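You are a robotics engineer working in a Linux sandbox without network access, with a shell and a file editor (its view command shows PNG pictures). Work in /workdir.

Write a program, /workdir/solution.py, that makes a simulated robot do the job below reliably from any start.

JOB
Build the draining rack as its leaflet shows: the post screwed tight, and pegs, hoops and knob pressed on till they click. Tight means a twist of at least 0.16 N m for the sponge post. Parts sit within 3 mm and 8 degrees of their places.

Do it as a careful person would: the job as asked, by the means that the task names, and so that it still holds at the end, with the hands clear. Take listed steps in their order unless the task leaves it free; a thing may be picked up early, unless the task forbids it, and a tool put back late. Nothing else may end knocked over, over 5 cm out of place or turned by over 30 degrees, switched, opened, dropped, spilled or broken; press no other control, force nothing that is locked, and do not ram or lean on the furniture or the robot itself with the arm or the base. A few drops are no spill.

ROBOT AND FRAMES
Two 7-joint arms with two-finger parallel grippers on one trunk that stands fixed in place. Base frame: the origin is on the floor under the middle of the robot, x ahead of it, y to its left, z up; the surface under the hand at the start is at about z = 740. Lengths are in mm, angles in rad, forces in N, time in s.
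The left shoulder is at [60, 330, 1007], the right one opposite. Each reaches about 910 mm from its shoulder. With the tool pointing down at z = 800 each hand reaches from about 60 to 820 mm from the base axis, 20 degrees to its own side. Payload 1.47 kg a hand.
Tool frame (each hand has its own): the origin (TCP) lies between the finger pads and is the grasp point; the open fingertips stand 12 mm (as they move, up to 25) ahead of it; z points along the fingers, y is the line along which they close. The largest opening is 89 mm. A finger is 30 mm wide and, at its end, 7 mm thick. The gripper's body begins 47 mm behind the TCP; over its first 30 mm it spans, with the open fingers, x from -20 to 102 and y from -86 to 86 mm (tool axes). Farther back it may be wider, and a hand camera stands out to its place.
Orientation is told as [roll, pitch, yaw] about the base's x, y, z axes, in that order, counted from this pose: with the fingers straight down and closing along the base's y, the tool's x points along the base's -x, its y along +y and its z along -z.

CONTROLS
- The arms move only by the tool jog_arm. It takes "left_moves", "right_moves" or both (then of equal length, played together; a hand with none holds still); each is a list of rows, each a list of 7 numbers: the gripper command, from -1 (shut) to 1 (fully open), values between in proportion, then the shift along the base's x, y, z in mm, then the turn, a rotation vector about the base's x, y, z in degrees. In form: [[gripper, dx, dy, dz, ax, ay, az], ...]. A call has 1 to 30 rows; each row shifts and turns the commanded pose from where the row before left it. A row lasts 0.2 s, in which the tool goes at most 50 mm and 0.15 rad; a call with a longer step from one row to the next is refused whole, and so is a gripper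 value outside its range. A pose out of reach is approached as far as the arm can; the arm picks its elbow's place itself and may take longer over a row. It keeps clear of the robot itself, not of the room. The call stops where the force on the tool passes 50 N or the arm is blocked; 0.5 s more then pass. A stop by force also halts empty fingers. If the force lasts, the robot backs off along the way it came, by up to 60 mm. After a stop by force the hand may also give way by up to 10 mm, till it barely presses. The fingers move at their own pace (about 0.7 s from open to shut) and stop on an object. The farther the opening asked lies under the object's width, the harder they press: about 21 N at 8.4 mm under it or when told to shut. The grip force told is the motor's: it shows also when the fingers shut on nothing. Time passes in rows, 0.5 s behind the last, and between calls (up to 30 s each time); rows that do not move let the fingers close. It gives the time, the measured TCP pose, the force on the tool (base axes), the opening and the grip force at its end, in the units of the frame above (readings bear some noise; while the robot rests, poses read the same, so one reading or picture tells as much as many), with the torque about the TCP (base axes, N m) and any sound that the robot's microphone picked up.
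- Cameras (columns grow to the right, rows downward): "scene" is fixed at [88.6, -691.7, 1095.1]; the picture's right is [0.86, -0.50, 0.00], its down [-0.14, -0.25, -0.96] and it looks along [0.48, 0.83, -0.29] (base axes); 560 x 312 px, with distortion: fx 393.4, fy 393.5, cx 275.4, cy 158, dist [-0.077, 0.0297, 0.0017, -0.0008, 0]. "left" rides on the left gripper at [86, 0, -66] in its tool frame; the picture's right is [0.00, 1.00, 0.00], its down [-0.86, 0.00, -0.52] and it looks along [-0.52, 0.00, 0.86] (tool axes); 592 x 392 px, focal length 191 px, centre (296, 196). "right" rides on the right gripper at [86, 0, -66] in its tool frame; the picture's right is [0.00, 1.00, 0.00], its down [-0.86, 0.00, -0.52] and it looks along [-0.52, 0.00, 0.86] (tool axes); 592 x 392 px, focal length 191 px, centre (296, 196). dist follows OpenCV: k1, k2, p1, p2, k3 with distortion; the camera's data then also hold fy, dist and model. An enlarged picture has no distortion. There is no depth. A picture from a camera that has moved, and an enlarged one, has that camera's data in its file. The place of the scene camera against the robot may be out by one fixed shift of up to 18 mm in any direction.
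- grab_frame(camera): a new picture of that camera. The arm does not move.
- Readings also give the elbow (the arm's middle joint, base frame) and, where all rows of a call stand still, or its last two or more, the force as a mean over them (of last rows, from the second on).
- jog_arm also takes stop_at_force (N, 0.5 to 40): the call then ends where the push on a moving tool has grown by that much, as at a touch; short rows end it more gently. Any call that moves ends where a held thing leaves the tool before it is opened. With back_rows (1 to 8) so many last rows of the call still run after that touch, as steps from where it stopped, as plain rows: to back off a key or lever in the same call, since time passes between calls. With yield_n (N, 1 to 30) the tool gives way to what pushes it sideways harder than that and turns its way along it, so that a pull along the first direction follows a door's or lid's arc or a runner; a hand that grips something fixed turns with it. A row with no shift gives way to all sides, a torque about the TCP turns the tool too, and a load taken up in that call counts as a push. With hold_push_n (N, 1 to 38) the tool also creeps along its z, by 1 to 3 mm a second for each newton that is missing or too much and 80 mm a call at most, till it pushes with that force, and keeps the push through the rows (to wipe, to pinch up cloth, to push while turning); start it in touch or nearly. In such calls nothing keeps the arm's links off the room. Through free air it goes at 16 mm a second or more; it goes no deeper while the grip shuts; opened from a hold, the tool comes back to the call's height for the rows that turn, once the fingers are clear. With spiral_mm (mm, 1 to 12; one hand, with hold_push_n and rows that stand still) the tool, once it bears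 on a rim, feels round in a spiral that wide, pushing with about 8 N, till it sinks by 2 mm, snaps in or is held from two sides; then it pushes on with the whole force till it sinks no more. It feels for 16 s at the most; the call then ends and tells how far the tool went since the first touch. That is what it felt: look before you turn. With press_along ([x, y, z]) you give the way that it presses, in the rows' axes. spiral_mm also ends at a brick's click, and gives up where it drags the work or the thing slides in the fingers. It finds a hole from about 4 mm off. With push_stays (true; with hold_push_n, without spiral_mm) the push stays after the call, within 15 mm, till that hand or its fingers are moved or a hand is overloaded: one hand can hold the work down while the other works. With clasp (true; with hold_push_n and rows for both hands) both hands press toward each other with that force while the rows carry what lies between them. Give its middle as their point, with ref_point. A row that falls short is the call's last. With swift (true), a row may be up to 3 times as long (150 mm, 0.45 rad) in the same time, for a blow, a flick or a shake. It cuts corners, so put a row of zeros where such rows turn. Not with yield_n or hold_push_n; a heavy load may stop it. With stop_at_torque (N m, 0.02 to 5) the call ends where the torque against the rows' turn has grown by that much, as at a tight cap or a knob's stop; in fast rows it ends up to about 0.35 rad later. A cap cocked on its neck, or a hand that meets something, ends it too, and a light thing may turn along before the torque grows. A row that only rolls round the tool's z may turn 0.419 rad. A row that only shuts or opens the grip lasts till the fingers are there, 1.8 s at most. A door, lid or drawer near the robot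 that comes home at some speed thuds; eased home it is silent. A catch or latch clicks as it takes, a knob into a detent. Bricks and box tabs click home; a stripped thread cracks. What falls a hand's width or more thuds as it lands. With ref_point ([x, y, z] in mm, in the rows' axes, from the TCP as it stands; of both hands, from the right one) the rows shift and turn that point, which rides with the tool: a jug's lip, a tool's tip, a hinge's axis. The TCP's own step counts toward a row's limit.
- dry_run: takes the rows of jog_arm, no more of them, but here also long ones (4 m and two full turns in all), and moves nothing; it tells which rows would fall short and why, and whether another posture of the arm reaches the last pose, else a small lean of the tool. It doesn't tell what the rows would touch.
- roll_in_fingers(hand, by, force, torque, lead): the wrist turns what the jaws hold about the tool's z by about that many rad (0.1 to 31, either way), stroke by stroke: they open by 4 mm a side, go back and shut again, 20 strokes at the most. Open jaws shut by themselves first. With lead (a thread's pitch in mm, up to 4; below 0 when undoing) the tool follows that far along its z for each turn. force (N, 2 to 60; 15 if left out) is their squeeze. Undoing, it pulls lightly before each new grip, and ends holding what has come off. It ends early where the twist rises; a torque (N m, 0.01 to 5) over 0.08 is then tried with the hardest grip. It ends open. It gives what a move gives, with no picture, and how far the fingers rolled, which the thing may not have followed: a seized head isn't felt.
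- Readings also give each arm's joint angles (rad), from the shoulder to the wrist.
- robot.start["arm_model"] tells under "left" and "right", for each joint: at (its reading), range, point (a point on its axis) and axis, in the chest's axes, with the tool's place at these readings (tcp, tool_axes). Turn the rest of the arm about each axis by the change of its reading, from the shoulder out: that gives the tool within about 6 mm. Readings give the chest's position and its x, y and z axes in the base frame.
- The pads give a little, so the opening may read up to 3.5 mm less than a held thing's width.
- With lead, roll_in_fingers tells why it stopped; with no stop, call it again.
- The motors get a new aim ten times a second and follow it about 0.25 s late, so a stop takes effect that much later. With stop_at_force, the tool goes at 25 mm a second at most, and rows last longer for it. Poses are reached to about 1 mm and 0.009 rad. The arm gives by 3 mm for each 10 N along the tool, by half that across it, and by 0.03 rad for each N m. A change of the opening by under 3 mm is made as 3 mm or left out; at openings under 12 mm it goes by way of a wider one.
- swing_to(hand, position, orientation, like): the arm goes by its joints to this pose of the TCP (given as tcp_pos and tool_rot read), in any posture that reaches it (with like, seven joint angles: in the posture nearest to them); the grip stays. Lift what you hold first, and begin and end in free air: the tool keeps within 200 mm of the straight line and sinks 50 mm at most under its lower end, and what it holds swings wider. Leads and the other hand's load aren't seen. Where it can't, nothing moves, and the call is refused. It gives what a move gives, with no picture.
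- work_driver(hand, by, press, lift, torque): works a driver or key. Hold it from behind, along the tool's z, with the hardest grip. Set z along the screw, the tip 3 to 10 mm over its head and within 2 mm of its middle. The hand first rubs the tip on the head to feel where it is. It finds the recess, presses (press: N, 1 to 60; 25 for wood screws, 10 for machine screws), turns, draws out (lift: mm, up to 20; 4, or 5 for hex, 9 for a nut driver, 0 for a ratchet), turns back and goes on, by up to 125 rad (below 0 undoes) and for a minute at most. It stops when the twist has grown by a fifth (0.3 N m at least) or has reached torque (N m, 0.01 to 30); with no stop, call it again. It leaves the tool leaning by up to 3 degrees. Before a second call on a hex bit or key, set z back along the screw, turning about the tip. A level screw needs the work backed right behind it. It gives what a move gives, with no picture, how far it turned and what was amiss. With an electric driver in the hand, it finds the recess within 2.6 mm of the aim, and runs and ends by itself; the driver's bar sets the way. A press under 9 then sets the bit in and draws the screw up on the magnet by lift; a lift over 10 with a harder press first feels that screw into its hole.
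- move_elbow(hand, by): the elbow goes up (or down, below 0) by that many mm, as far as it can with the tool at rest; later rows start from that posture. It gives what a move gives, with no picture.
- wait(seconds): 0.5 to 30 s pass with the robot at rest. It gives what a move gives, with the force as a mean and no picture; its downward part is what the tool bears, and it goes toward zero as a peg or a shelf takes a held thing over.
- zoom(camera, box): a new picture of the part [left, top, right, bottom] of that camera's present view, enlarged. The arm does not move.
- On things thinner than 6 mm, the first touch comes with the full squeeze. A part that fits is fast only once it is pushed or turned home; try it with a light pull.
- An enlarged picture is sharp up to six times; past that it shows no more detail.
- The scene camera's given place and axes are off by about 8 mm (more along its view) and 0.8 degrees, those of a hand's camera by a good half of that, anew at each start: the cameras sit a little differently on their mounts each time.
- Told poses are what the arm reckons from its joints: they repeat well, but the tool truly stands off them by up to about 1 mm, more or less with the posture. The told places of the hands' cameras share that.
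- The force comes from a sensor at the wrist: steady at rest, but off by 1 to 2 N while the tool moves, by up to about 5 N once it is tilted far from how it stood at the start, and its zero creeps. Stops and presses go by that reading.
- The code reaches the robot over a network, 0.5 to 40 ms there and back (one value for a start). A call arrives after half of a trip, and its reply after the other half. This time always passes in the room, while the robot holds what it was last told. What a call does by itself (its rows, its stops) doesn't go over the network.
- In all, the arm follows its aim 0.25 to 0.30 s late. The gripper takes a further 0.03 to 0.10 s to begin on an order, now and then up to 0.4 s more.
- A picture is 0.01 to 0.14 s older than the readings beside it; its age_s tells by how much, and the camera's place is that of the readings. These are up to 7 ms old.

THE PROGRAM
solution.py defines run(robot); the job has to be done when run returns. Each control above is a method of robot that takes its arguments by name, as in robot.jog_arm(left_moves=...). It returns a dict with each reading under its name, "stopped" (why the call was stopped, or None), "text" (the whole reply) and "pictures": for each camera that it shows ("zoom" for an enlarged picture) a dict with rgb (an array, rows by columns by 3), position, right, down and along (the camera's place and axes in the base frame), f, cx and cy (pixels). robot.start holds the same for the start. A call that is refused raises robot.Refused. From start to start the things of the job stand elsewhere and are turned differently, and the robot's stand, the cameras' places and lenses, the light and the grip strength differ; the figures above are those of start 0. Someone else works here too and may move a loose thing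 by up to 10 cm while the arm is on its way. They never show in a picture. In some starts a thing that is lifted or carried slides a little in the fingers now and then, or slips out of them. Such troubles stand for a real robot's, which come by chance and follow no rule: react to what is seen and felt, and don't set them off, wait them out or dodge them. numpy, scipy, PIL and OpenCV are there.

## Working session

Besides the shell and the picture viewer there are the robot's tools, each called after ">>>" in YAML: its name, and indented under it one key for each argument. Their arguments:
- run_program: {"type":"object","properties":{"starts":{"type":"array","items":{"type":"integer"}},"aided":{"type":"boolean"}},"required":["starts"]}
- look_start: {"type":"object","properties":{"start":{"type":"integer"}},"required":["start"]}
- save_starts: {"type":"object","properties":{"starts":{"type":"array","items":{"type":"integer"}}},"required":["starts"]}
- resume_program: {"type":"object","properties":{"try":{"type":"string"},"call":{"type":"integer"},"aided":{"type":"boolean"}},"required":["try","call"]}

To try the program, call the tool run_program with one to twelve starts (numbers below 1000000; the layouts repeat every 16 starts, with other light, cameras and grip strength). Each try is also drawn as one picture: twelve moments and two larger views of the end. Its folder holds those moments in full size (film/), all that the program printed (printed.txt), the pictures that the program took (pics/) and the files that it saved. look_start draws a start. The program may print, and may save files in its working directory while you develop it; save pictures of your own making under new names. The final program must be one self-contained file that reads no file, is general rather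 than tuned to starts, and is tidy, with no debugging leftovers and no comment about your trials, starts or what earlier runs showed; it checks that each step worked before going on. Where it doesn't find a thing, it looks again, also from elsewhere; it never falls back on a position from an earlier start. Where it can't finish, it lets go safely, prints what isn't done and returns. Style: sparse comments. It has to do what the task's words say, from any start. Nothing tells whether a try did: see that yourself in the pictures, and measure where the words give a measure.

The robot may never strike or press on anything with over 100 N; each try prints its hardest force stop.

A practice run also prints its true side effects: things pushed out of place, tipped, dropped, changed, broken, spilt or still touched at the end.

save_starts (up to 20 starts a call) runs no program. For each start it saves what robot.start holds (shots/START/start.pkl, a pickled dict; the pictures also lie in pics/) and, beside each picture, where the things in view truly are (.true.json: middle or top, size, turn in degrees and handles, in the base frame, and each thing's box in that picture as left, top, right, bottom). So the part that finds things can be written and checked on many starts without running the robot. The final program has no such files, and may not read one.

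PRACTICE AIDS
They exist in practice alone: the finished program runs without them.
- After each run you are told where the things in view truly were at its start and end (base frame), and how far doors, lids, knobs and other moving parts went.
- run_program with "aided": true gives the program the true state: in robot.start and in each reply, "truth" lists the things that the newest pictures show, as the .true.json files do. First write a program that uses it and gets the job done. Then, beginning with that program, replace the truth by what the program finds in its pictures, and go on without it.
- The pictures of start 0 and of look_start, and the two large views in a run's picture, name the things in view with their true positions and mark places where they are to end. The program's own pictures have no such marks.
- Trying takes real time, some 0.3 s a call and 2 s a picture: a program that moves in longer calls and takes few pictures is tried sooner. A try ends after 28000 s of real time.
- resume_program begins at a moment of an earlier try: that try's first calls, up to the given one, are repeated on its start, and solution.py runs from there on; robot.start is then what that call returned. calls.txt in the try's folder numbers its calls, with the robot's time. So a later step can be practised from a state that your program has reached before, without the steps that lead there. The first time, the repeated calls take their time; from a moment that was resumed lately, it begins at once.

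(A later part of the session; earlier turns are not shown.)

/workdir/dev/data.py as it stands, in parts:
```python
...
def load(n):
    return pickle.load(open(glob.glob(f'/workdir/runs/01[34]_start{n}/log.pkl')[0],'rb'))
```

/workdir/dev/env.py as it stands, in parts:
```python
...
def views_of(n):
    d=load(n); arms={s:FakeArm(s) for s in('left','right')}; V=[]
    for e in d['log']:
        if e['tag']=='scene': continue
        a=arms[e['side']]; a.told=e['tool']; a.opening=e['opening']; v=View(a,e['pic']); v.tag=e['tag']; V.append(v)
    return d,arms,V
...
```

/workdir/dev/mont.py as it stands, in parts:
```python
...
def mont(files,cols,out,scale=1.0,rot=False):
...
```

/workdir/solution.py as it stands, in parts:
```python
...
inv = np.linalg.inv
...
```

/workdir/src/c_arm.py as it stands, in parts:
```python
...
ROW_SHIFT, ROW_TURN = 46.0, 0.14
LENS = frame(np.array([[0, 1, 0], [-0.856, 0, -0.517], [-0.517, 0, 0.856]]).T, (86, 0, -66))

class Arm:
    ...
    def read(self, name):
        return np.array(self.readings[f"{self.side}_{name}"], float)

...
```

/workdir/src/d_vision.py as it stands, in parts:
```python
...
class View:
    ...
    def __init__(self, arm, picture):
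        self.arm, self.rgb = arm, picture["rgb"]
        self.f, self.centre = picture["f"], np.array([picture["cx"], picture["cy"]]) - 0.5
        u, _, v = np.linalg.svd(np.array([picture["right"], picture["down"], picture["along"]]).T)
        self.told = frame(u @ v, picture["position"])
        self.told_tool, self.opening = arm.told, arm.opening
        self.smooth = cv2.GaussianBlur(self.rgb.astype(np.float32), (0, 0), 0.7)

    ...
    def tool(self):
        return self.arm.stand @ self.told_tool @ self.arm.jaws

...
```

```bash
cd /workdir; cat dev/env.py dev/data.py dev/sur1.py dev/sur2.py dev/collect.py dev/mont.py; ls runs start0 start0/pics
```

```text
import glob,sys,types,pickle,time
sys.path.insert(0,'/workdir/dev')
for _f in sorted(glob.glob('/workdir/src/[a-z]_*.py')): exec(compile(open(_f).read(),_f,'exec'))
from mont import mont
from data import load
np.set_printoptions(precision=2,suppress=True,linewidth=190)
class FakeArm:
    def __init__(s,side): s.side=side; s.mount=s.stand=s.jaws=np.eye(4); s.white=None
def views_of(n):
    d=load(n); arms={s:FakeArm(s) for s in('left','right')}; V=[]
    for e in d['log']:
        if e['tag']=='scene': continue
        a=arms[e['side']]; a.told=e['tool']; a.opening=e['opening']; v=View(a,e['pic']); v.tag=e['tag']; V.append(v)
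    return d,arms,V
def draw(view,outs,xs,S=1,crop=None):
    im=cv2.resize(view.rgb[...,::-1],None,fx=S,fy=S,interpolation=cv2.INTER_CUBIC); allp=[]
    for o,x in zip(outs,xs):
        if o.view is not view: continue
        o.match(x,1); ok=o.agrees(x); px=(view.pixels(apply(o.to_camera(x),o.points))+.5)*S-.5; allp+=list(px)
        for (u,v),k in zip(px,ok):
            if 0<=u<im.shape[1]-1 and 0<=v<im.shape[0]-1: im[int(round(v)),int(round(u))]=(255,255,0) if k else (255,0,255)
    if crop and allp:
        a=np.maximum(np.min(allp,0)-crop,0).astype(int); b=(np.max(allp,0)+crop).astype(int); im=im[a[1]:b[1],a[0]:b[0]]
    return im
import pickle,glob,numpy as np
def load(n):
    return pickle.load(open(glob.glob(f'/workdir/runs/01[34]_start{n}/log.pkl')[0],'rb'))
from env import *
ref=pickle.load(open('cal1.pkl','rb'))
def prep(n,verbose=True):
    d,arms,V=views_of(n); t0=time.time()
    S=[v for v in V if v.tag in('survey','start')]
    for a in arms.values(): a.white=table_colour([v for v in S if v.arm is a and v.tag=='survey'])
    q,B=find_base(S,(450,-300),(850,250)); t1=time.time()
    s=f'{n} {q:.2f} {B[:2,3]-ref[n,"left"][0][:2,3]} {np.degrees(turn_between(B,ref[n,"left"][0])[2]):.1f}'; bs={}
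    for a in arms.values():
        bs[a],qq=calibrate(a,[v for v in S if v.arm is a],B)
        D=inv(nudge(ref[n,a.side][1]))@a.mount; e=[]
        for v in V:
            if v.tag=='calib' and v.arm is a:
                x,_=fit([Outline(v,STUD_TOPS+RING_TOP,'white',lambda x:shift(*x[:3])@bs[a]@nudge(np.r_[0,0,0,x[3:]]),error=.03)],[3,3,3,.01,.01,.01],(3,2,1)); e.append(x[:3])
        s+=f' | {qq:.2f} {D[:3,3]} {np.degrees(turn_between(np.eye(4),D))} {a.jaws[:3,3]} {np.abs(e).max(0)}'
    mid=np.mean([b[:3,3] for b in bs.values()],0)*[1,1,0]+[0,0,740]
    for a in arms.values(): a.stand=shift(*(mid-bs[a][:3,3]))
    B=frame(bs[a][:3,:3],mid)
    if verbose: print(s,'%.1f %.1f'%(t1-t0,time.time()-t1))
    return d,arms,V,S,B
if __name__=='__main__':
    out={}
    for n in range(16,32):
        d,arms,V,S,B=prep(n); out[n]=(B,{s:(a.stand,a.jaws,a.mount,a.white) for s,a in arms.items()})
    pickle.dump(out,open('sur1.pkl','wb'))
from env import *
cal=pickle.load(open('sur1.pkl','rb'))
def setup(n):
    d,arms,V=views_of(n); B,c=cal[n]
    for s,a in arms.items(): a.stand,a.jaws,a.mount,a.white=c[s]
    return d,arms,V,[v for v in V if v.tag in('survey','start')],B
if __name__=='__main__':
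  out={}; ims=[]
  for n in [int(a) for a in sys.argv[1:]] or range(16,32):
    d,arms,V,S,B=setup(n); parts=[Part(BASE,B),Part(LEAFLET,find_leaflet(S,B))]; t0=time.time(); s=''
    if n==16: print([ (inv(v.told_tool)@v.told)[:3,3] for v in V[::3]], (inv(V[0].told_tool)@V[0].told)[:3,:3].round(4).tolist())
    for kind,c in KIT.items():
        f=locate(kind,S,B[:2,3]-(330,440),B[:2,3]+(260,580),parts,c); parts+=f[:c]
        if kind in(POST,KNOB) or len(f)<c: s+=f" {kind.name.split()[-1][:4]} "+(str(f[0].middle[:2].round())+"%.2f/%.2f"%min([p.score for p in f[:c]],key=sum) if len(f)>=c else 'MISS')+(" (%s %.2f/%.2f)"%((f[c].middle[:2]-B[:2,3]).round(),*f[c].score) if len(f)>c else '')
    t1=time.time(); C=clutter_map(S,parts); t2=time.time(); T=Terrain(C,parts); t3=time.time(); sp=T.free_spots(B[:2,3],5)
    print(n,s.replace('0.','.'),'%.1f %.1f %.2f'%(t1-t0,t2-t1,t3-t2)); out[n]=([(p.kind.name,p.pose) for p in parts],C)
    im=cv2.applyColorMap(np.uint8(np.minimum(T.top*2.,255)),cv2.COLORMAP_TURBO); im[C>0]=im[C>0]//2+100
    for p in sp: cv2.circle(im,tuple(np.int32((p-MAP_LOW)/2)[::-1].tolist()),4,(255,255,255))
    ims.append(im[::-1,::-1].copy())
  if len(out)==16: pickle.dump(out,open('sur2.pkl','wb'))
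  mont(ims,4,'/tmp/m.png',.62)
import pickle, time
def run(robot):
    t0=time.time(); print('wall',t0)
    rd=dict(robot.start); arms=[Arm(robot,rd,s) for s in ('left','right')]; log=[]
    def keep(tag,a,p): log.append(dict(tag=tag,side=a.side,pic=p,tool=a.pose,opening=a.opening,q=a.read('joint angles')))
    for a in arms: keep('start',a,robot.start['pictures'][a.side])
    keep('scene',a,robot.start['pictures']['scene'])
    for k,(x,tilt,yl,yr) in enumerate([(420,10,110,-340),(630,20,110,-340),(630,20,340,-110),(420,10,340,-110)]):
        goals=[join(np.array([x,y,1000,0,-np.radians(tilt),np.pi])) for y in (yl,yr)]
        move_both(arms,goals)
        for a,g in zip(arms,goals):
            e=norm(a.pose[:3,3]-g[:3,3])
            if e>4: print('miss',k,a.side,e,rd['stopped'])
            keep('survey',a,robot.grab_frame(camera=a.side)['pictures'][a.side])
            if k==2: keep('fingers',a,robot.zoom(camera=a.side,box=[156,190,436,376])['pictures']['zoom'])
    tr=robot.start['truth']; tr=tr['things'] if isinstance(tr,dict) else tr
    c=np.array([t['centre'] for t in tr if 'base' in t['name']][0],float)
    park={a.side:join(np.array([330,430*a.outward,1000,0,0,np.pi])) for a in arms}
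    arms[0].move(park['left'])
    rng=np.random.default_rng(0)
    for a in arms[::-1]:
        for tw in (180,100,30,260):
            six=np.array([[0,0,0,np.radians(u),np.radians(v),np.radians(tw+d)*-a.outward] for u in (-30,-15,0,15,30) for v in (0,-15,-30,-40) for d in (-15,0,15)])
            G=join(six); L=G@LENS; d=unit(L[:,:3,2]-.2*L[:,:3,1])
            G[:,:3,3]=c-d*240-L[:,:3,3]
            q,room=a.reaches(G)
            ok=(room>.2)&(G[:,2,3]>885)&(G[:,0,3]<c[0]+60)&(d[:,2]<-.6)
            if not ok.any(): print('none',a.side,tw); continue
            i=np.argmax(np.where(ok,-d[:,2]+.1*np.minimum(room,.5),-9))
            st=a.move(G[i]); print(a.side,tw,np.degrees(six[i,3:]).round(),'err %.1f'%norm(a.pose[:3,3]-G[i,:3,3]),'dq %.2f'%abs(q[i]-a.read('joint angles')).max(),st or '') if st or abs(q[i]-a.read('joint angles')).max()>.15 else 0
            keep('calib',a,robot.zoom(camera=a.side,box=[131,45,461,264])['pictures']['zoom'])
        if a.side=='right': a.move(park['right'])
    pickle.dump(dict(log=log,truth=tr,start={k:v for k,v in robot.start.items() if k!='pictures'}),open('log.pkl','wb'))
    print('wall',time.time(),time.time()-t0,'sim',rd['t'])
import sys, cv2, numpy as np, glob
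def mont(files,cols,out,scale=1.0,rot=False):
    ims=[]
    for f in files:
        im=cv2.imread(f) if isinstance(f,str) else f
        if rot: im=cv2.rotate(im,cv2.ROTATE_180)
        im=cv2.resize(im,None,fx=scale,fy=scale,interpolation=cv2.INTER_AREA if scale<1 else cv2.INTER_CUBIC)
        if isinstance(f,str): cv2.putText(im,f.split('/')[-1][:-4],(3,14),0,0.5,(255,255,255),1)
        ims.append(im)
    H=max(i.shape[0] for i in ims); W=max(i.shape[1] for i in ims)
    ims=[cv2.copyMakeBorder(i,0,H-i.shape[0],0,W-i.shape[1],0) for i in ims]
    while len(ims)%cols: ims.append(ims[0]*0)
    cv2.imwrite(out,np.vstack([np.hstack(ims[i:i+cols]) for i in range(0,len(ims),cols)]))
if __name__=='__main__':
    run=glob.glob(f'/workdir/runs/{sys.argv[1]}*')[0]; cols=int(sys.argv[2]); sc=float(sys.argv[3])
    fs=[]
    for a in sys.argv[4:]:
        lo,_,hi=a.partition('-')
        for i in range(int(lo),int(hi or lo)+1): fs+=sorted(glob.glob(f'{run}/pics/{i:03d}_*.png'))
    mont(fs,cols,'/tmp/m.png',abs(sc),sc<0)
runs:
002_start0
003_start0
004_start0
005_start0
006_start0
007_start0
008_start0
009_start0
010_start0
011_start0
012_start0
013_start16
013_start17
013_start18
013_start19
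014_start20
014_start21
014_start22
014_start23
014_start24
014_start25
014_start26
014_start27
014_start28
014_start29
014_start30
014_start31

start0:
pics

start0/pics:
000_left.json
000_left.png
000_right.json
000_right.png
000_scene.json
000_scene.png
```

View /workdir/start0/pics/000_scene.png

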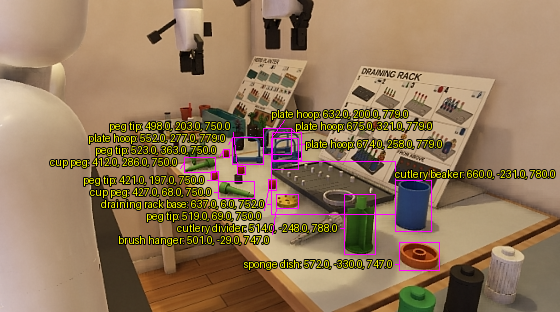

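```bash
cd /workdir; ls dev; ls runs/009_start0 runs/012_start0; tail -30 runs/012_start0/calls.txt | cut -c1-260; tail -30 runs/012_start0/printed.txt | cut -c1-300; python3 - <<'E'
import pickle
d=pickle.load(open('runs/013_start16/log.pkl','rb'))
for t in d['truth']: print(t)
print(d['start']['arm_model']['left'])
E
```

```text
base1.pkl
base1.py
cal1.pkl
cal1.py
col1.py
collect.py
data.py
env.py
fing1.py
fix004.npy
geo0.py
ik1.py
leaf1.py
lib0.py
meas1.py
meas2.py
meas3.py
mont.py
sur1.pkl
sur1.py
sur2.pkl
sur2.py
runs/009_start0:
calls.txt
film
film.png
pics
printed.txt
solution.py

runs/012_start0:
calls.txt
film
film.png
pics
printed.txt
solution.py
68 187.6 s jog_arm
69 188.7 s jog_arm
70 189.8 s jog_arm
71 189.9 s zoom
72 191.6 s jog_arm
73 193.3 s jog_arm
74 195.1 s jog_arm
75 196.8 s jog_arm
76 198.6 s jog_arm
77 200.3 s jog_arm
78 202.0 s jog_arm
79 203.6 s jog_arm
80 213.6 s roll_in_fingers
81 214.8 s jog_arm
82 216.2 s jog_arm
83 216.3 s zoom
84 216.3 s zoom
85 222.8 s jog_arm
86 225.0 s jog_arm
87 226.2 s jog_arm
88 227.7 s jog_arm
89 228.9 s jog_arm
90 230.4 s jog_arm
91 230.4 s zoom
92 231.4 s wait
93 232.8 s jog_arm
94 234.1 s jog_arm
95 235.5 s jog_arm
96 235.5 s zoom
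97 236.8 s jog_arm
[{'name': 'draining rack base', 'centre': [636.0, 5.0, 752.0], 'size': [280.0, 164.0, 24.0], 'yaw': -93.0, 'tilt': 0, 'foot_top_z': [740.0, 764.0]}, {'name': 'peg tip', 'centre': [421.0, 197.0, 750.0], 'size': [19.0, 19.0, 21.0], 'yaw': 54.0, 'tilt': 0, 'foot_top_z': [740.0, 761.0]}, {'name': 'peg t
shut t 230.4 [664.9, -104.2, 781.5] F [-3.3, 0.6, 9.5] M [-0.19, 0.11, -0.21] w 29.6 20.5 []
[{'name': 'draining rack base', 'centre': [636.0, 5.0, 752.0], 'size': [280.0, 164.0, 24.0], 'yaw': -93.0, 'tilt': 0, 'foot_top_z': [740.0, 764.0]}, {'name': 'peg tip', 'centre': [421.0, 197.0, 750.0], 'size': [19.0, 19.0, 21.0], 'yaw': 54.0, 'tilt': 0, 'foot_top_z': [740.0, 761.0]}, {'name': 'peg t
0.552 twist 0.290 [0.08 0.11 0.28] [-0.6 -0.9  1.3] [-2.0, 2.4, 11.4] 29.6 None
0.489 twist 0.387 [-0.02  0.1   0.37] [ 0.5 -0.7  1.1] [-2.1, 2.7, 11.4] 29.6 None
open t 235.5 [662.8, -102.1, 781.7] F [-0.8, 1.5, 2.5] M [-0.27, 0.12, -0.15] w 43.7 0.0 []
[{'name': 'draining rack base', 'centre': [636.0, 5.0, 752.0], 'size': [280.0, 164.0, 24.0], 'yaw': -93.0, 'tilt': 0, 'foot_top_z': [740.0, 764.0]}, {'name': 'peg tip', 'centre': [421.0, 197.0, 750.0], 'size': [19.0, 19.0, 21.0], 'yaw': 54.0, 'tilt': 0, 'foot_top_z': [740.0, 761.0]}, {'name': 'peg t
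{'name': 'draining rack base', 'centre': [637.0, 6.0, 752.0], 'size': [280.0, 164.0, 24.0], 'yaw': -92.0, 'tilt': 0, 'foot_top_z': [740.0, 764.0]}
{'name': 'peg tip', 'centre': [421.0, 197.0, 750.0], 'size': [19.0, 19.0, 21.0], 'yaw': 54.0, 'tilt': 0, 'foot_top_z': [740.0, 761.0]}
{'name': 'peg tip', 'centre': [519.0, 69.0, 750.0], 'size': [19.0, 19.0, 21.0], 'yaw': -105.0, 'tilt': 0, 'foot_top_z': [740.0, 761.0]}
{'name': 'peg tip', 'centre': [498.0, 203.0, 750.0], 'size': [19.0, 19.0, 21.0], 'yaw': -26.0, 'tilt': 0, 'foot_top_z': [740.0, 761.0]}
{'name': 'peg tip', 'centre': [523.0, 363.0, 750.0], 'size': [19.0, 19.0, 21.0], 'yaw': -176.0, 'tilt': 0, 'foot_top_z': [740.0, 761.0]}
{'name': 'cutlery beaker', 'centre': [660.0, -231.0, 780.0], 'size': [58.0, 58.0, 80.0], 'yaw': -94.0, 'tilt': 0, 'foot_top_z': [740.0, 820.0]}
{'name': 'cutlery divider', 'centre': [514.0, -248.0, 788.0], 'size': [50.0, 50.0, 96.0], 'yaw': -19.0, 'tilt': 0, 'foot_top_z': [740.0, 836.0]}
{'name': 'sponge dish', 'centre': [572.0, -330.0, 747.0], 'size': [60.0, 60.0, 15.0], 'yaw': 80.0, 'tilt': 0, 'foot_top_z': [740.0, 755.0]}
{'name': 'brush hanger', 'centre': [501.0, -29.0, 747.0], 'size': [47.0, 47.0, 14.0], 'yaw': -171.0, 'tilt': 0, 'foot_top_z': [740.0, 754.0]}
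{'name': 'plate hoop', 'centre': [552.0, 277.0, 779.0], 'size': [19.0, 89.0, 78.0], 'yaw': -119.0, 'tilt': 0, 'foot_top_z': [740.0, 818.0]}
{'name': 'plate hoop', 'centre': [675.0, 321.0, 779.0], 'size': [19.0, 89.0, 78.0], 'yaw': -112.0, 'tilt': 0, 'foot_top_z': [740.0, 818.0]}
{'name': 'plate hoop', 'centre': [674.0, 258.0, 779.0], 'size': [19.0, 89.0, 78.0], 'yaw': -106.0, 'tilt': 0, 'foot_top_z': [740.0, 818.0]}
{'name': 'plate hoop', 'centre': [632.0, 200.0, 779.0], 'size': [19.0, 89.0, 78.0], 'yaw': -84.0, 'tilt': 0, 'foot_top_z': [740.0, 818.0]}
{'name': 'cup peg', 'centre': [833.0, 269.0, 750.0], 'size': [27.0, 27.0, 82.0], 'yaw': 43.0, 'tilt': 97, 'foot_top_z': [729.0, 771.0]}
{'name': 'cup peg', 'centre': [427.0, 68.0, 750.0], 'size': [27.0, 27.0, 82.0], 'yaw': -108.0, 'tilt': 97, 'foot_top_z': [729.0, 771.0]}
{'name': 'cup peg', 'centre': [412.0, 286.0, 750.0], 'size': [27.0, 27.0, 82.0], 'yaw': -177.0, 'tilt': 98, 'foot_top_z': [731.0, 769.0]}
{'at': [-0.98227, -0.45256, 0.7957, 2.05565, 0.32114, 1.4214, 2.85292], 'range': [[-3.05433, 3.05433], [-2.02458, 2.05949], [-3.05433, 3.05433], [-0.05236, 3.15905], [-3.05433, 3.05433], [-1.65806, 3.10669], [-3.05433, 3.05433]], 'point': [[60.0, 330.0, 0.0], [60.0, 330.0, 0.0], [-11.1, 223.4, 263.5], [38.4, 230.1, 279.6], [380.5, 306.3, 301.4], [380.5, 306.3, 301.4], [453.4, 328.0, 204.5]], 'axis': [[0.0, 0.0, -1.0], [-0.8318, 0.5551, 0.0], [0.2428, 0.3637, -0.8993], [-0.2255, 0.9228, 0.3124], [-0.9479, -0.2818, 0.1485], [-0.285, 0.9585, 0.0002], [-0.0003, -0.0003, 1.0]], 'slides': [False, False, False, False, False, False, False], 'tcp': [453.4, 328.0, 54.7], 'tool_axes': [[-1.0, -0.0003, -0.0003], [-0.0003, 1.0, 0.0003], [0.0003, 0.0003, -1.0]]}
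```

```bash
cd /workdir; cat dev/lib0.py | cut -c1-220; echo ------; tail -42 runs/012_start0/solution.py | cut -c1-220; echo -----; grep -v "^\[{" runs/011_start0/printed.txt | cut -c1-200 | tail -32; ls runs/013_start16/pics | head -30
```

```text
import numpy as np, pickle, cv2, time
from scipy.spatial.transform import Rotation as Rot
R0=np.diag([-1.,1.,-1.])
def rot(axis,deg):
    a=np.array(axis,float); return Rot.from_rotvec(a/np.linalg.norm(a)*np.radians(deg)).as_matrix()
X,Y,Z=np.eye(3)
def rpy2R(r): return Rot.from_euler('xyz',r).as_matrix()@R0
def R2rpy(R): return Rot.from_matrix(R@R0).as_euler('xyz')
class Bot:
    def __init__(s,robot):
        s.r=robot; s.last=dict(robot.start); s.grip={'left':1.,'right':1.}; s.pics=[]
        s.cmd={h:s.pose(h) for h in ('left','right')}
    def pose(s,h): return np.array(s.last[h+'_tcp_pos'],float), rpy2R(s.last[h+'_tool_rot'])
    def call(s,name,**k):
        r=getattr(s.r,name)(**k); s.last.update(r); return r
    def rows(s,h,p,R,g,step=45,turn=8,n=1):
        p0,Ra=s.pose(h); d=np.array(p,float)-p0; rv=Rot.from_matrix(R@Ra.T).as_rotvec(degrees=True)
        n=int(max(n,np.ceil(np.linalg.norm(d)/step),np.ceil(np.linalg.norm(rv)/turn)))
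        return [[g,*(d/n),*(rv/n)]]*n
    def move(s,h,p,R=None,g=None,step=45,turn=8,n=1,**k):
        if R is None: R=s.pose(h)[1]
        if g is not None: s.grip[h]=g
        rows=s.rows(h,p,R,s.grip[h],step,turn,n)
        for i in range(0,len(rows),30):
            r=s.call('jog_arm',**{h+'_moves':[[float(v) for v in x] for x in rows[i:i+30]]},**k)
            if r['stopped']: print('stopped',r['stopped']); break
        return r
    def zoom(s,h,box,tag=''):
        r=s.r.zoom(camera=h,box=[float(b) for b in box]); p=r['pictures']['zoom']; s.pics.append((tag,p)); return p
    def zoom_at(s,h,P,w,tag='',cam=None):
        c=cam or s.r.grab_frame(camera=h)['pictures'][h]
        u,v=proj(c,P); hh=w*392/592
        u=np.clip(u,w/2,592-w/2); v=np.clip(v,hh/2,392-hh/2)
        return s.zoom(h,[u-w/2,v-hh/2,u+w/2,v+hh/2],tag)
    def look(s,h,P,dist,elev,az,g=None):
        "camera looks at P from dist, along azimuth az, elev below the horizon"
        R=rot(Z,az)@rot(Y,elev-58.9)@R0
        along=R@np.array([-0.517,0,0.856])
        p=np.array(P)-along*dist-R@np.array([86,0,-66.])
        return s.move(h,p,R,g)
def proj(c,P):
    d=np.array(P,float)-c['position']; z=d@c['along']
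    return c['cx']+c['f']*(d@c['right'])/z, c['cy']+c['f']*(d@c['down'])/z
def T(R,p):
    M=np.eye(4); M[:3,:3]=R; M[:3,3]=p; return M
def brief(b,h,r,tag):
    extra=[l for l in r['text'].split('\n') if not l.startswith(('left_','right_','chest','t:','left joints','right joints'))]
    print(tag,'t',r['t'],r[h+'_tcp_pos'],'F',r[h+'_contact_force'],'M',r[h+'_ft_torque'],'w',r[h+'_grip_width'],r[h+'_finger_force'],extra)
def swing(b,h,M,like=None):
    k={} if like is None else dict(like=like)
    r=b.call('swing_to',hand=h,position=[float(v) for v in M[:3,3]],orientation=[float(v) for v in R2rpy(M[:3,:3])],**k); return r
def go(b,h,M,dz=0,**k): return b.move(h,M[:3,3]+[0,0,dz],M[:3,:3],**k)
def grip(b,h,w):
    b.grip[h]=float(np.clip(w/44.5-1,-1,1)); return b.call('jog_arm',**{h+'_moves':[[b.grip[h],0,0,0,0,0,0]]})
def up(M,dz): return T(M[:3,:3],M[:3,3]+[0,0,dz])
def grasp(alpha,at,pad,side=1):
    a=np.radians(alpha); z=np.array([np.sin(a),0,-np.cos(a)]); x=side*np.array([np.cos(a),0,np.sin(a)])
    R=np.array([x,np.cross(z,x),z]).T; return T(R,np.array(at)-R@np.array(pad))
BASE=T(rot(Z,-91.84),[637.1,5.6,740])
def onbase(x,y,z,yaw): return T(rot(Z,yaw),(BASE@[x,y,z,1])[:3])
def descend(b,h,n,d,tag,fmax=30):
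    for i in range(n):
        r=b.call('jog_arm',**{h+'_moves':[[b.grip[h],0,0,-d,0,0,0]]}); brief(b,h,r,tag)
        if abs(r[h+'_contact_force'][2])>fmax: break
def snap(b,h,P,w=160):
    b.zoom_at(h,P,w)
def scene(b,P,w=100):
    c=b.r.start['pictures']['scene']; u,v=proj(c,P); b.r.zoom(camera='scene',box=[float(u-w/2),float(v-w*.28),float(u+w/2),float(v+w*.28)])
def press(b,h,d,f,tag,step=2):
    n=int(np.ceil(d/step))
    r=b.call('jog_arm',**{h+'_moves':[[b.grip[h],0,0,-d/n,0,0,0]]*n},stop_at_force=f); brief(b,h,r,tag); return r
def take(b,h,M,w,sw=True):
    if sw: swing(b,h,up(M,200))
    else: go(b,h,M,200)
    grip(b,h,w); go(b,h,M,30); go(b,h,M,0,step=10); go(b,h,M,0)
    brief(b,h,grip(b,h,0),'shut'); go(b,h,M,20,step=10); go(b,h,M,200)
def split(R):
    z=R[:,2]; a=np.cross(-Z,z); s=np.linalg.norm(a); w=a/max(s,1e-9)*np.arctan2(s,-z[2])
    Q=Rot.from_rotvec(w).as_matrix().T@R@R0; return np.array([w[0],w[1],np.arctan2(Q[1,0],Q[0,0])])
def join(v): return Rot.from_rotvec([v[0],v[1],0]).as_matrix()@rot(Z,np.degrees(v[2]))@R0
def swing(b,h,M):
    p,R=b.pose(h); a=split(R); c=split(M[:3,:3])
    for v in (a,c):
        if h=='right' and v[2]>.7: v[2]-=2*np.pi
        if h=='left' and v[2]<-.7: v[2]+=2*np.pi
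    n=int(np.ceil(max(np.linalg.norm(M[:3,3]-p)/45,np.linalg.norm(c-a)/.14,1)))
    Rs=[join(a+(c-a)*k/n) for k in range(n+1)]
    rows=[[b.grip[h],*map(float,(M[:3,3]-p)/n),*map(float,Rot.from_matrix(Rs[k+1]@Rs[k].T).as_rotvec(degrees=True))] for k in range(n)]
    for i in range(0,n,30):
        r=b.call('jog_arm',**{h+'_moves':rows[i:i+30]})
        if r['stopped']: print(r['stopped'])
------
def take(b,h,M,w,sw=True):
    if sw: swing(b,h,up(M,200))
    else: go(b,h,M,200)
    grip(b,h,w); go(b,h,M,30); go(b,h,M,0,step=10); go(b,h,M,0)
    brief(b,h,grip(b,h,0),'shut'); go(b,h,M,20,step=10); go(b,h,M,200)
def split(R):
    z=R[:,2]; a=np.cross(-Z,z); s=np.linalg.norm(a); w=a/max(s,1e-9)*np.arctan2(s,-z[2])
    Q=Rot.from_rotvec(w).as_matrix().T@R@R0; return np.array([w[0],w[1],np.arctan2(Q[1,0],Q[0,0])])
def join(v): return Rot.from_rotvec([v[0],v[1],0]).as_matrix()@rot(Z,np.degrees(v[2]))@R0
def swing(b,h,M):
    p,R=b.pose(h); a=split(R); c=split(M[:3,:3])
    for v in (a,c):
        if h=='right' and v[2]>.7: v[2]-=2*np.pi
        if h=='left' and v[2]<-.7: v[2]+=2*np.pi
    n=int(np.ceil(max(np.linalg.norm(M[:3,3]-p)/45,np.linalg.norm(c-a)/.14,1)))
    Rs=[join(a+(c-a)*k/n) for k in range(n+1)]
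    rows=[[b.grip[h],*map(float,(M[:3,3]-p)/n),*map(float,Rot.from_matrix(Rs[k+1]@Rs[k].T).as_rotvec(degrees=True))] for k in range(n)]
    for i in range(0,n,30):
        r=b.call('jog_arm',**{h+'_moves':rows[i:i+30]})
        if r['stopped']: print(r['stopped'])
def run(robot):
    b=Bot(robot); h='right'; b.grip[h]=40/44.5-1; b.grip['left']=-1.
    def scene():
        r=robot.zoom(camera='scene',box=[330,150,400,200]); print([(t['name'],t['centre'],t['yaw']) for t in r.get('truth',{'things':[]})['things']] if isinstance(r.get('truth'),dict) else r.get('truth'))
    scene()
    P=np.array([681.5,-93.3,761]); G=grasp(37,[0,0,0],[-7,0,25],-1)
    for k in range(2):
        M=T(rot(Z,35),P)@G
        swing(b,h,up(M,180)) if k==0 else go(b,h,M,3)
        grip(b,h,44); go(b,h,M,15 if k==0 else 2); go(b,h,M,0,step=5)
        brief(b,h,grip(b,h,0),'shut'); scene()
        r0=b.call('wait',seconds=.5)
        for i in range(10):
            ref=[float(v) for v in P-b.pose(h)[0]]
            r=b.call('jog_arm',right_moves=[[-1,0,0,0,0,0,-2]]*2+[[-1,0,0,0,0,0,0]]*2,ref_point=ref)
            F=np.array(r['right_contact_force'])-r0['right_contact_force']; m=np.array(r['right_ft_torque'])-r0['right_ft_torque']
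            tq=m[2]+np.cross(b.pose(h)[0]-P,F)[2]/1000
            print(r['right_tool_rot'][2],'twist %.3f'%tq,m.round(2),F.round(1),r['left_contact_force'],r['right_grip_width'],r.get('heard'))
            if tq>.36: break
        brief(b,h,grip(b,h,44),'open'); scene()
        if tq>.36: break
    go(b,h,T(b.pose(h)[1],b.pose(h)[0]),180)
-----
hold t 161.7 [615.1, 105.6, 780.0] F [-3.3, 3.9, 12.2] M [0.12, 0.25, -0.04] w 0.0 15.2 []
shut t 170.4 [681.2, -93.1, 830.4] F [0.2, -0.1, 0.0] M [0.02, -0.03, 0.0] w 12.7 20.8 []
-1.11 [0.02, 0.01, 0.07] [1.1, -0.6, 0.1] [-3.2, 3.6, 12.1] [615.2, 105.3, 780.0] 
-1.182 [0.0, 0.03, 0.07] [1.3, 0.0, 0.1] [-3.0, 3.5, 12.1] [615.2, 105.3, 780.0] 
-1.253 [-0.03, 0.03, 0.04] [-1.8, 1.6, 0.1] [-2.8, 3.4, 11.9] [615.2, 105.3, 780.0] 
-1.32 [0.02, 0.03, 0.06] [0.3, 0.1, 0.0] [-3.1, 3.5, 12.1] [615.2, 105.3, 780.0] 
-1.388 [-0.02, 0.0, 0.1] [0.7, -1.0, 0.0] [-2.9, 3.5, 12.0] [615.2, 105.3, 780.0] 
-1.455 [-0.01, 0.02, 0.1] [-1.3, -2.2, 0.3] [-2.8, 3.4, 12.1] [615.2, 105.3, 780.0] 
-1.531 [-0.01, 0.04, 0.09] [-1.4, -2.7, 0.1] [-2.8, 3.4, 11.9] [615.2, 105.3, 780.0] 
open t 183.8 [681.2, -93.6, 830.6] F [0.4, 0.0, 0.1] M [0.0, 0.07, 0.0] w 40.0 0.1 []
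shut t 189.8 [681.4, -93.2, 824.7] F [-2.0, -1.2, 0.7] M [-0.05, 0.11, 0.0] w 17.9 21.1 []
-1.11 [-0.05, 0.1, 0.12] [-1.6, -2.3, 1.6] [-2.6, 3.0, 11.7] [615.3, 105.2, 780.0] 
-1.18 [-0.03, 0.07, 0.08] [-1.4, -1.9, -0.2] [-2.8, 3.4, 12.0] [615.3, 105.2, 780.0] 
-1.25 [-0.07, 0.09, 0.09] [-2.3, -2.0, 0.5] [-2.6, 3.0, 11.8] [615.3, 105.2, 780.0] 
-1.321 [-0.05, 0.1, 0.12] [-1.6, -2.2, 0.4] [-2.7, 3.2, 11.9] [615.3, 105.2, 780.0] 
-1.393 [-0.06, 0.12, 0.17] [-1.2, -2.1, 0.1] [-2.8, 3.2, 12.0] [615.3, 105.2, 780.0] 
-1.461 [-0.04, 0.08, 0.14] [-4.1, -2.3, 1.1] [-2.6, 3.2, 11.7] [615.3, 105.2, 780.0] 
-1.525 [-0.06, 0.07, 0.13] [-3.2, -1.9, 0.7] [-2.6, 3.0, 11.7] [615.3, 105.2, 780.0] 
open t 203.6 [681.0, -92.9, 824.7] F [0.0, 0.1, 0.0] M [0.0, 0.0, 0.0] w 40.0 0.0 []
roll t 213.6 [682.0, -93.9, 823.9] F [0.4, 0.0, 0.0] M [0.0, 0.07, 0.0] w 27.3 0.0 ['fingers rolled: 3.002', 'strokes: 2']
000_left.json
000_left.png
000_right.json
000_right.png
000_scene.json
000_scene.png
003_left.json
003_left.png
004_right.json
004_right.png
006_left.json
006_left.png
007_right.json
007_right.png
009_left.json
009_left.png
010_zoom.json
010_zoom.png
011_right.json
011_right.png
012_zoom.json
012_zoom.png
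015_left.json
015_left.png
016_right.json
016_right.png
019_zoom.json
019_zoom.png
022_zoom.json
022_zoom.png
```

```bash
cd /workdir/dev; python3 - <<'E'
from env import *
d,arms,V=views_of(31)
mont([cv2.rotate(v.rgb[...,::-1].copy(),cv2.ROTATE_180) for v in V if v.tag in('survey',)][2:6],2,'/tmp/m.png',1.2)
E
```

```text
(no output)
```

View /tmp/m.png

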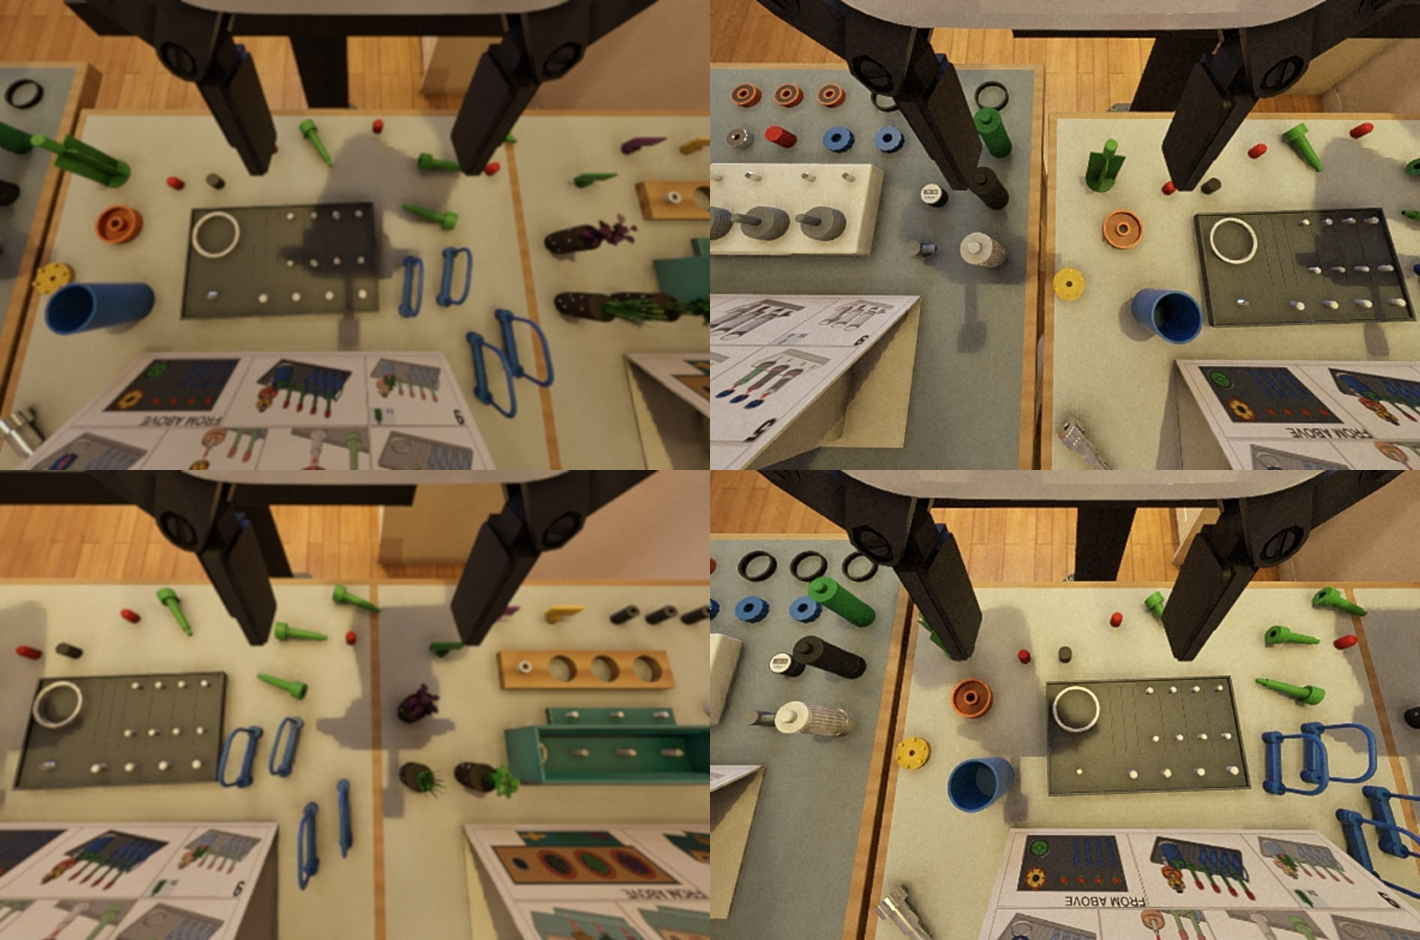

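```bash
cd /workdir; python3 - <<'E'
import re
s=open('src/c_arm.py').read()
s=s.replace("[-0.856, 0, -0.517], [-0.517, 0, 0.856]]","[-0.85574, 0, -0.5174], [-0.5174, 0, 0.85574]]")
open('src/c_arm.py','w').write(s)
s=open('src/d_vision.py').read()
s=s.replace("self.told_tool, self.opening = arm.told, arm.opening","self.opening = arm.opening")
s=s.replace("return self.arm.stand @ self.told_tool @ self.arm.jaws","return self.arm.stand @ self.told @ inv(LENS) @ self.arm.jaws")
open('src/d_vision.py','w').write(s)
E
cd dev; python3 - <<'E'
from env import *
for n in (16,17,18,25):
    d,arms,V=views_of(n)
    for e,v in zip([e for e in d['log'] if e['tag']!='scene'],V):
        if e['tag']=='start': D=inv(e['tool'])@v.told; print(n,D[:3,3],D[:3,:3].round(4).ravel()*1000, e['pic'].get('age_s'))
print(d['log'][5]['pic'].keys())
E
cp sur1.pkl sur1_old.pkl; python3 sur1.py
```

```text
16 [ 86.4  -1.  -65.7] [   0.4 -855.8 -517.3 1000.    -0.5    1.7   -1.7 -517.3  855.8] 0.126
16 [ 88.1   1.1 -65.9] [  -0.2 -855.8 -517.3 1000.    -0.8    0.9   -1.2 -517.3  855.8] 0.107
17 [ 85.    0.  -65.3] [  -0.5 -855.8 -517.3 1000.    -0.5   -0.1   -0.1 -517.3  855.8] 0.035
17 [ 87.4  -1.4 -66. ] [  -1.1 -855.7 -517.5 1000.    -1.3    0.    -0.7 -517.5  855.7] 0.027
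18 [ 86.1    0.13 -65.3 ] [   0.7 -855.7 -517.5 1000.     0.6    0.3    0.  -517.5  855.7] 0.044
18 [ 86.8   -1.67 -66.26] [   0.5 -855.2 -518.2 1000.     1.4   -1.5    2.  -518.2  855.2] 0.035
25 [ 86.13  -1.1  -65.93] [  -0.5 -856.  -516.9 1000.     0.3   -1.5    1.4 -516.9  856. ] 0.093
25 [ 88.5   0.1 -66.2] [   0.4 -856.  -516.9 1000.     0.9   -0.8    1.1 -516.9  856. ] 0.09
dict_keys(['position', 'right', 'down', 'along', 'f', 'cx', 'cy', 'age_s', 'rgb'])
16 0.60 [-3.   -2.03] 0.5 | 0.86 [-0.62 -0.43  0.35] [-0.04  0.03  0.02] [ 0.02 -0.46 -0.56] [0.54 0.87 0.6 ] | 0.85 [0.75 0.17 0.53] [ 0.09 -0.08 -0.04] [-0.11 -0.07 -0.17] [0.3  0.46 1.62] 0.7 0.4
17 0.48 [-2.64  5.47] -0.2 | 0.86 [-0.52  0.04  0.42] [ 0.    0.1  -0.02] [-0.15 -0.24 -0.16] [0.38 0.78 1.28] | 0.89 [ 0.4  -0.47  0.2 ] [-0.08 -0.07 -0.03] [ 0.06  0.09 -0.02] [0.15 0.33 0.63] 0.7 0.4
18 0.73 [1.23 4.35] 0.2 | 0.82 [-0.97 -1.83 -0.1 ] [-0.21  0.2   0.11] [ 0.07 -0.19 -0.41] [0.68 0.93 1.58] | 0.81 [-0.04  0.05 -0.17] [ 0.1  -0.04 -0.05] [ 0.21 -0.08  0.14] [0.87 1.17 1.01] 0.7 0.3
19 0.69 [ 2.58 -0.37] -0.0 | 0.86 [-0.49  0.01  0.15] [0.03 0.11 0.05] [-0.01  0.08 -0.11] [0.29 0.24 1.66] | 0.86 [ 0.44  0.2  -0.04] [ 0.04 -0.17 -0.07] [ 0.15 -0.11 -0.11] [0.45 1.03 0.6 ] 0.7 0.4
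20 0.62 [-0.45  2.02] 0.2 | 0.83 [-0.26 -0.6  -0.03] [-0.06  0.07  0.05] [ 0.16 -0.4  -0.76] [0.17 0.7  1.  ] | 0.88 [-0.5  -0.37  0.2 ] [-0.02  0.12 -0.11] [-0.17 -0.18 -0.16] [1.03 0.6  0.35] 0.7 0.3
21 0.69 [-1.34 -4.71] 0.1 | 0.81 [-0.06  0.06 -0.41] [ 0.01 -0.09  0.09] [-0.16 -0.25 -0.14] [0.8  1.05 0.86] | 0.86 [ 0.12 -0.29 -0.75] [-0.12 -0.02 -0.07] [-0.07  0.   -0.11] [0.3  0.16 0.68] 0.7 0.4
22 0.65 [0.23 2.7 ] -0.2 | 0.86 [-0.64  0.05 -1.  ] [-0.03  0.15 -0.01] [0.04 0.06 0.18] [0.92 0.36 1.35] | 0.86 [ 0.49 -0.55  0.22] [-0.07 -0.1  -0.05] [-0.    0.15 -0.29] [0.54 0.31 1.34] 0.7 0.3
23 0.70 [0.22 1.51] 0.2 | 0.83 [-0.11 -0.3  -0.48] [-0.09  0.06 -0.  ] [-0.    0.01 -0.2 ] [0.26 0.84 1.11] | 0.82 [ 0.03 -0.15  0.47] [ 0.01 -0.12  0.03] [ 0.04 -0.08 -0.01] [0.63 0.92 0.86] 0.7 0.3
24 0.69 [ 2.2  -2.08] -0.1 | 0.87 [ 0.32 -0.89  1.36] [-0.08 -0.    0.04] [-0.05  0.25 -0.18] [1.26 0.74 1.36] | 0.82 [-0.51 -0.07 -0.66] [-0.02  0.03  0.04] [-0.08  0.22 -0.42] [0.41 0.73 0.57] 0.7 0.3
25 0.55 [0.24 0.17] 0.1 | 0.79 [-0.54 -2.05 -0.32] [-0.32  0.07  0.19] [-0.11  0.22 -0.12] [1.89 0.88 2.47] | 0.86 [ 0.6  -0.78  0.26] [-0.11 -0.11  0.02] [-0.13  0.09 -0.1 ] [0.44 0.54 1.2 ] 0.7 0.3
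26 0.59 [3.  0.2] 0.5 | 0.84 [-0.55 -0.55  0.02] [-0.13  0.07  0.05] [-0.22 -0.1  -0.34] [0.54 0.3  1.39] | 0.86 [-0.15  0.17 -0.27] [-0.    0.01  0.03] [-0.02  0.13 -0.28] [0.44 0.51 0.17] 0.7 0.3
27 0.60 [ 2.23 -3.25] -0.0 | 0.84 [-0.47 -0.07 -0.1 ] [ 0.01  0.13 -0.01] [ 0.17  0.05 -0.05] [0.32 0.53 1.86] | 0.85 [ 0.03 -0.02 -0.02] [ 0.09 -0.03 -0.02] [-0.02  0.02 -0.07] [0.79 0.5  0.49] 0.6 0.3
28 0.58 [ 1.63 10.72] -0.1 | 0.90 [-0.13 -0.71 -0.54] [-0.15  0.06 -0.05] [0.08 0.07 0.08] [0.99 0.6  0.8 ] | 0.90 [ 0.35 -0.19 -0.63] [-0.04 -0.08  0.02] [-0.01 -0.12  0.07] [0.75 0.22 0.84] 0.7 0.3
29 0.62 [-3.    3.35] -0.1 | 0.82 [ 0.01  1.24 -1.18] [ 0.09 -0.01 -0.09] [-0.33 -0.1  -0.1 ] [1.01 1.07 0.55] | 0.86 [ 0.17 -0.66  0.87] [-0.06 -0.   -0.05] [-0.19  0.11 -0.01] [0.53 0.28 0.76] 0.7 0.3
30 0.61 [1.3  1.84] -0.2 | 0.83 [-0.47  0.46  0.16] [0.09 0.11 0.03] [ 0.04 -0.24 -0.49] [0.38 0.59 1.34] | 0.83 [ 0.85 -1.21 -0.34] [-0.24 -0.17 -0.02] [ 0.08 -0.07 -0.02] [0.44 0.99 1.25] 0.7 0.3
31 0.68 [1.13 6.1 ] 0.0 | 0.81 [-0.55 -0.59  0.11] [-0.02  0.12 -0.07] [ 0.05 -0.39 -0.32] [0.95 0.74 0.96] | 0.88 [ 0.79 -0.45  0.88] [ 0.06 -0.21 -0.11] [ 0.03 -0.38  0.15] [0.59 0.84 1.83] 0.6 0.3
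```

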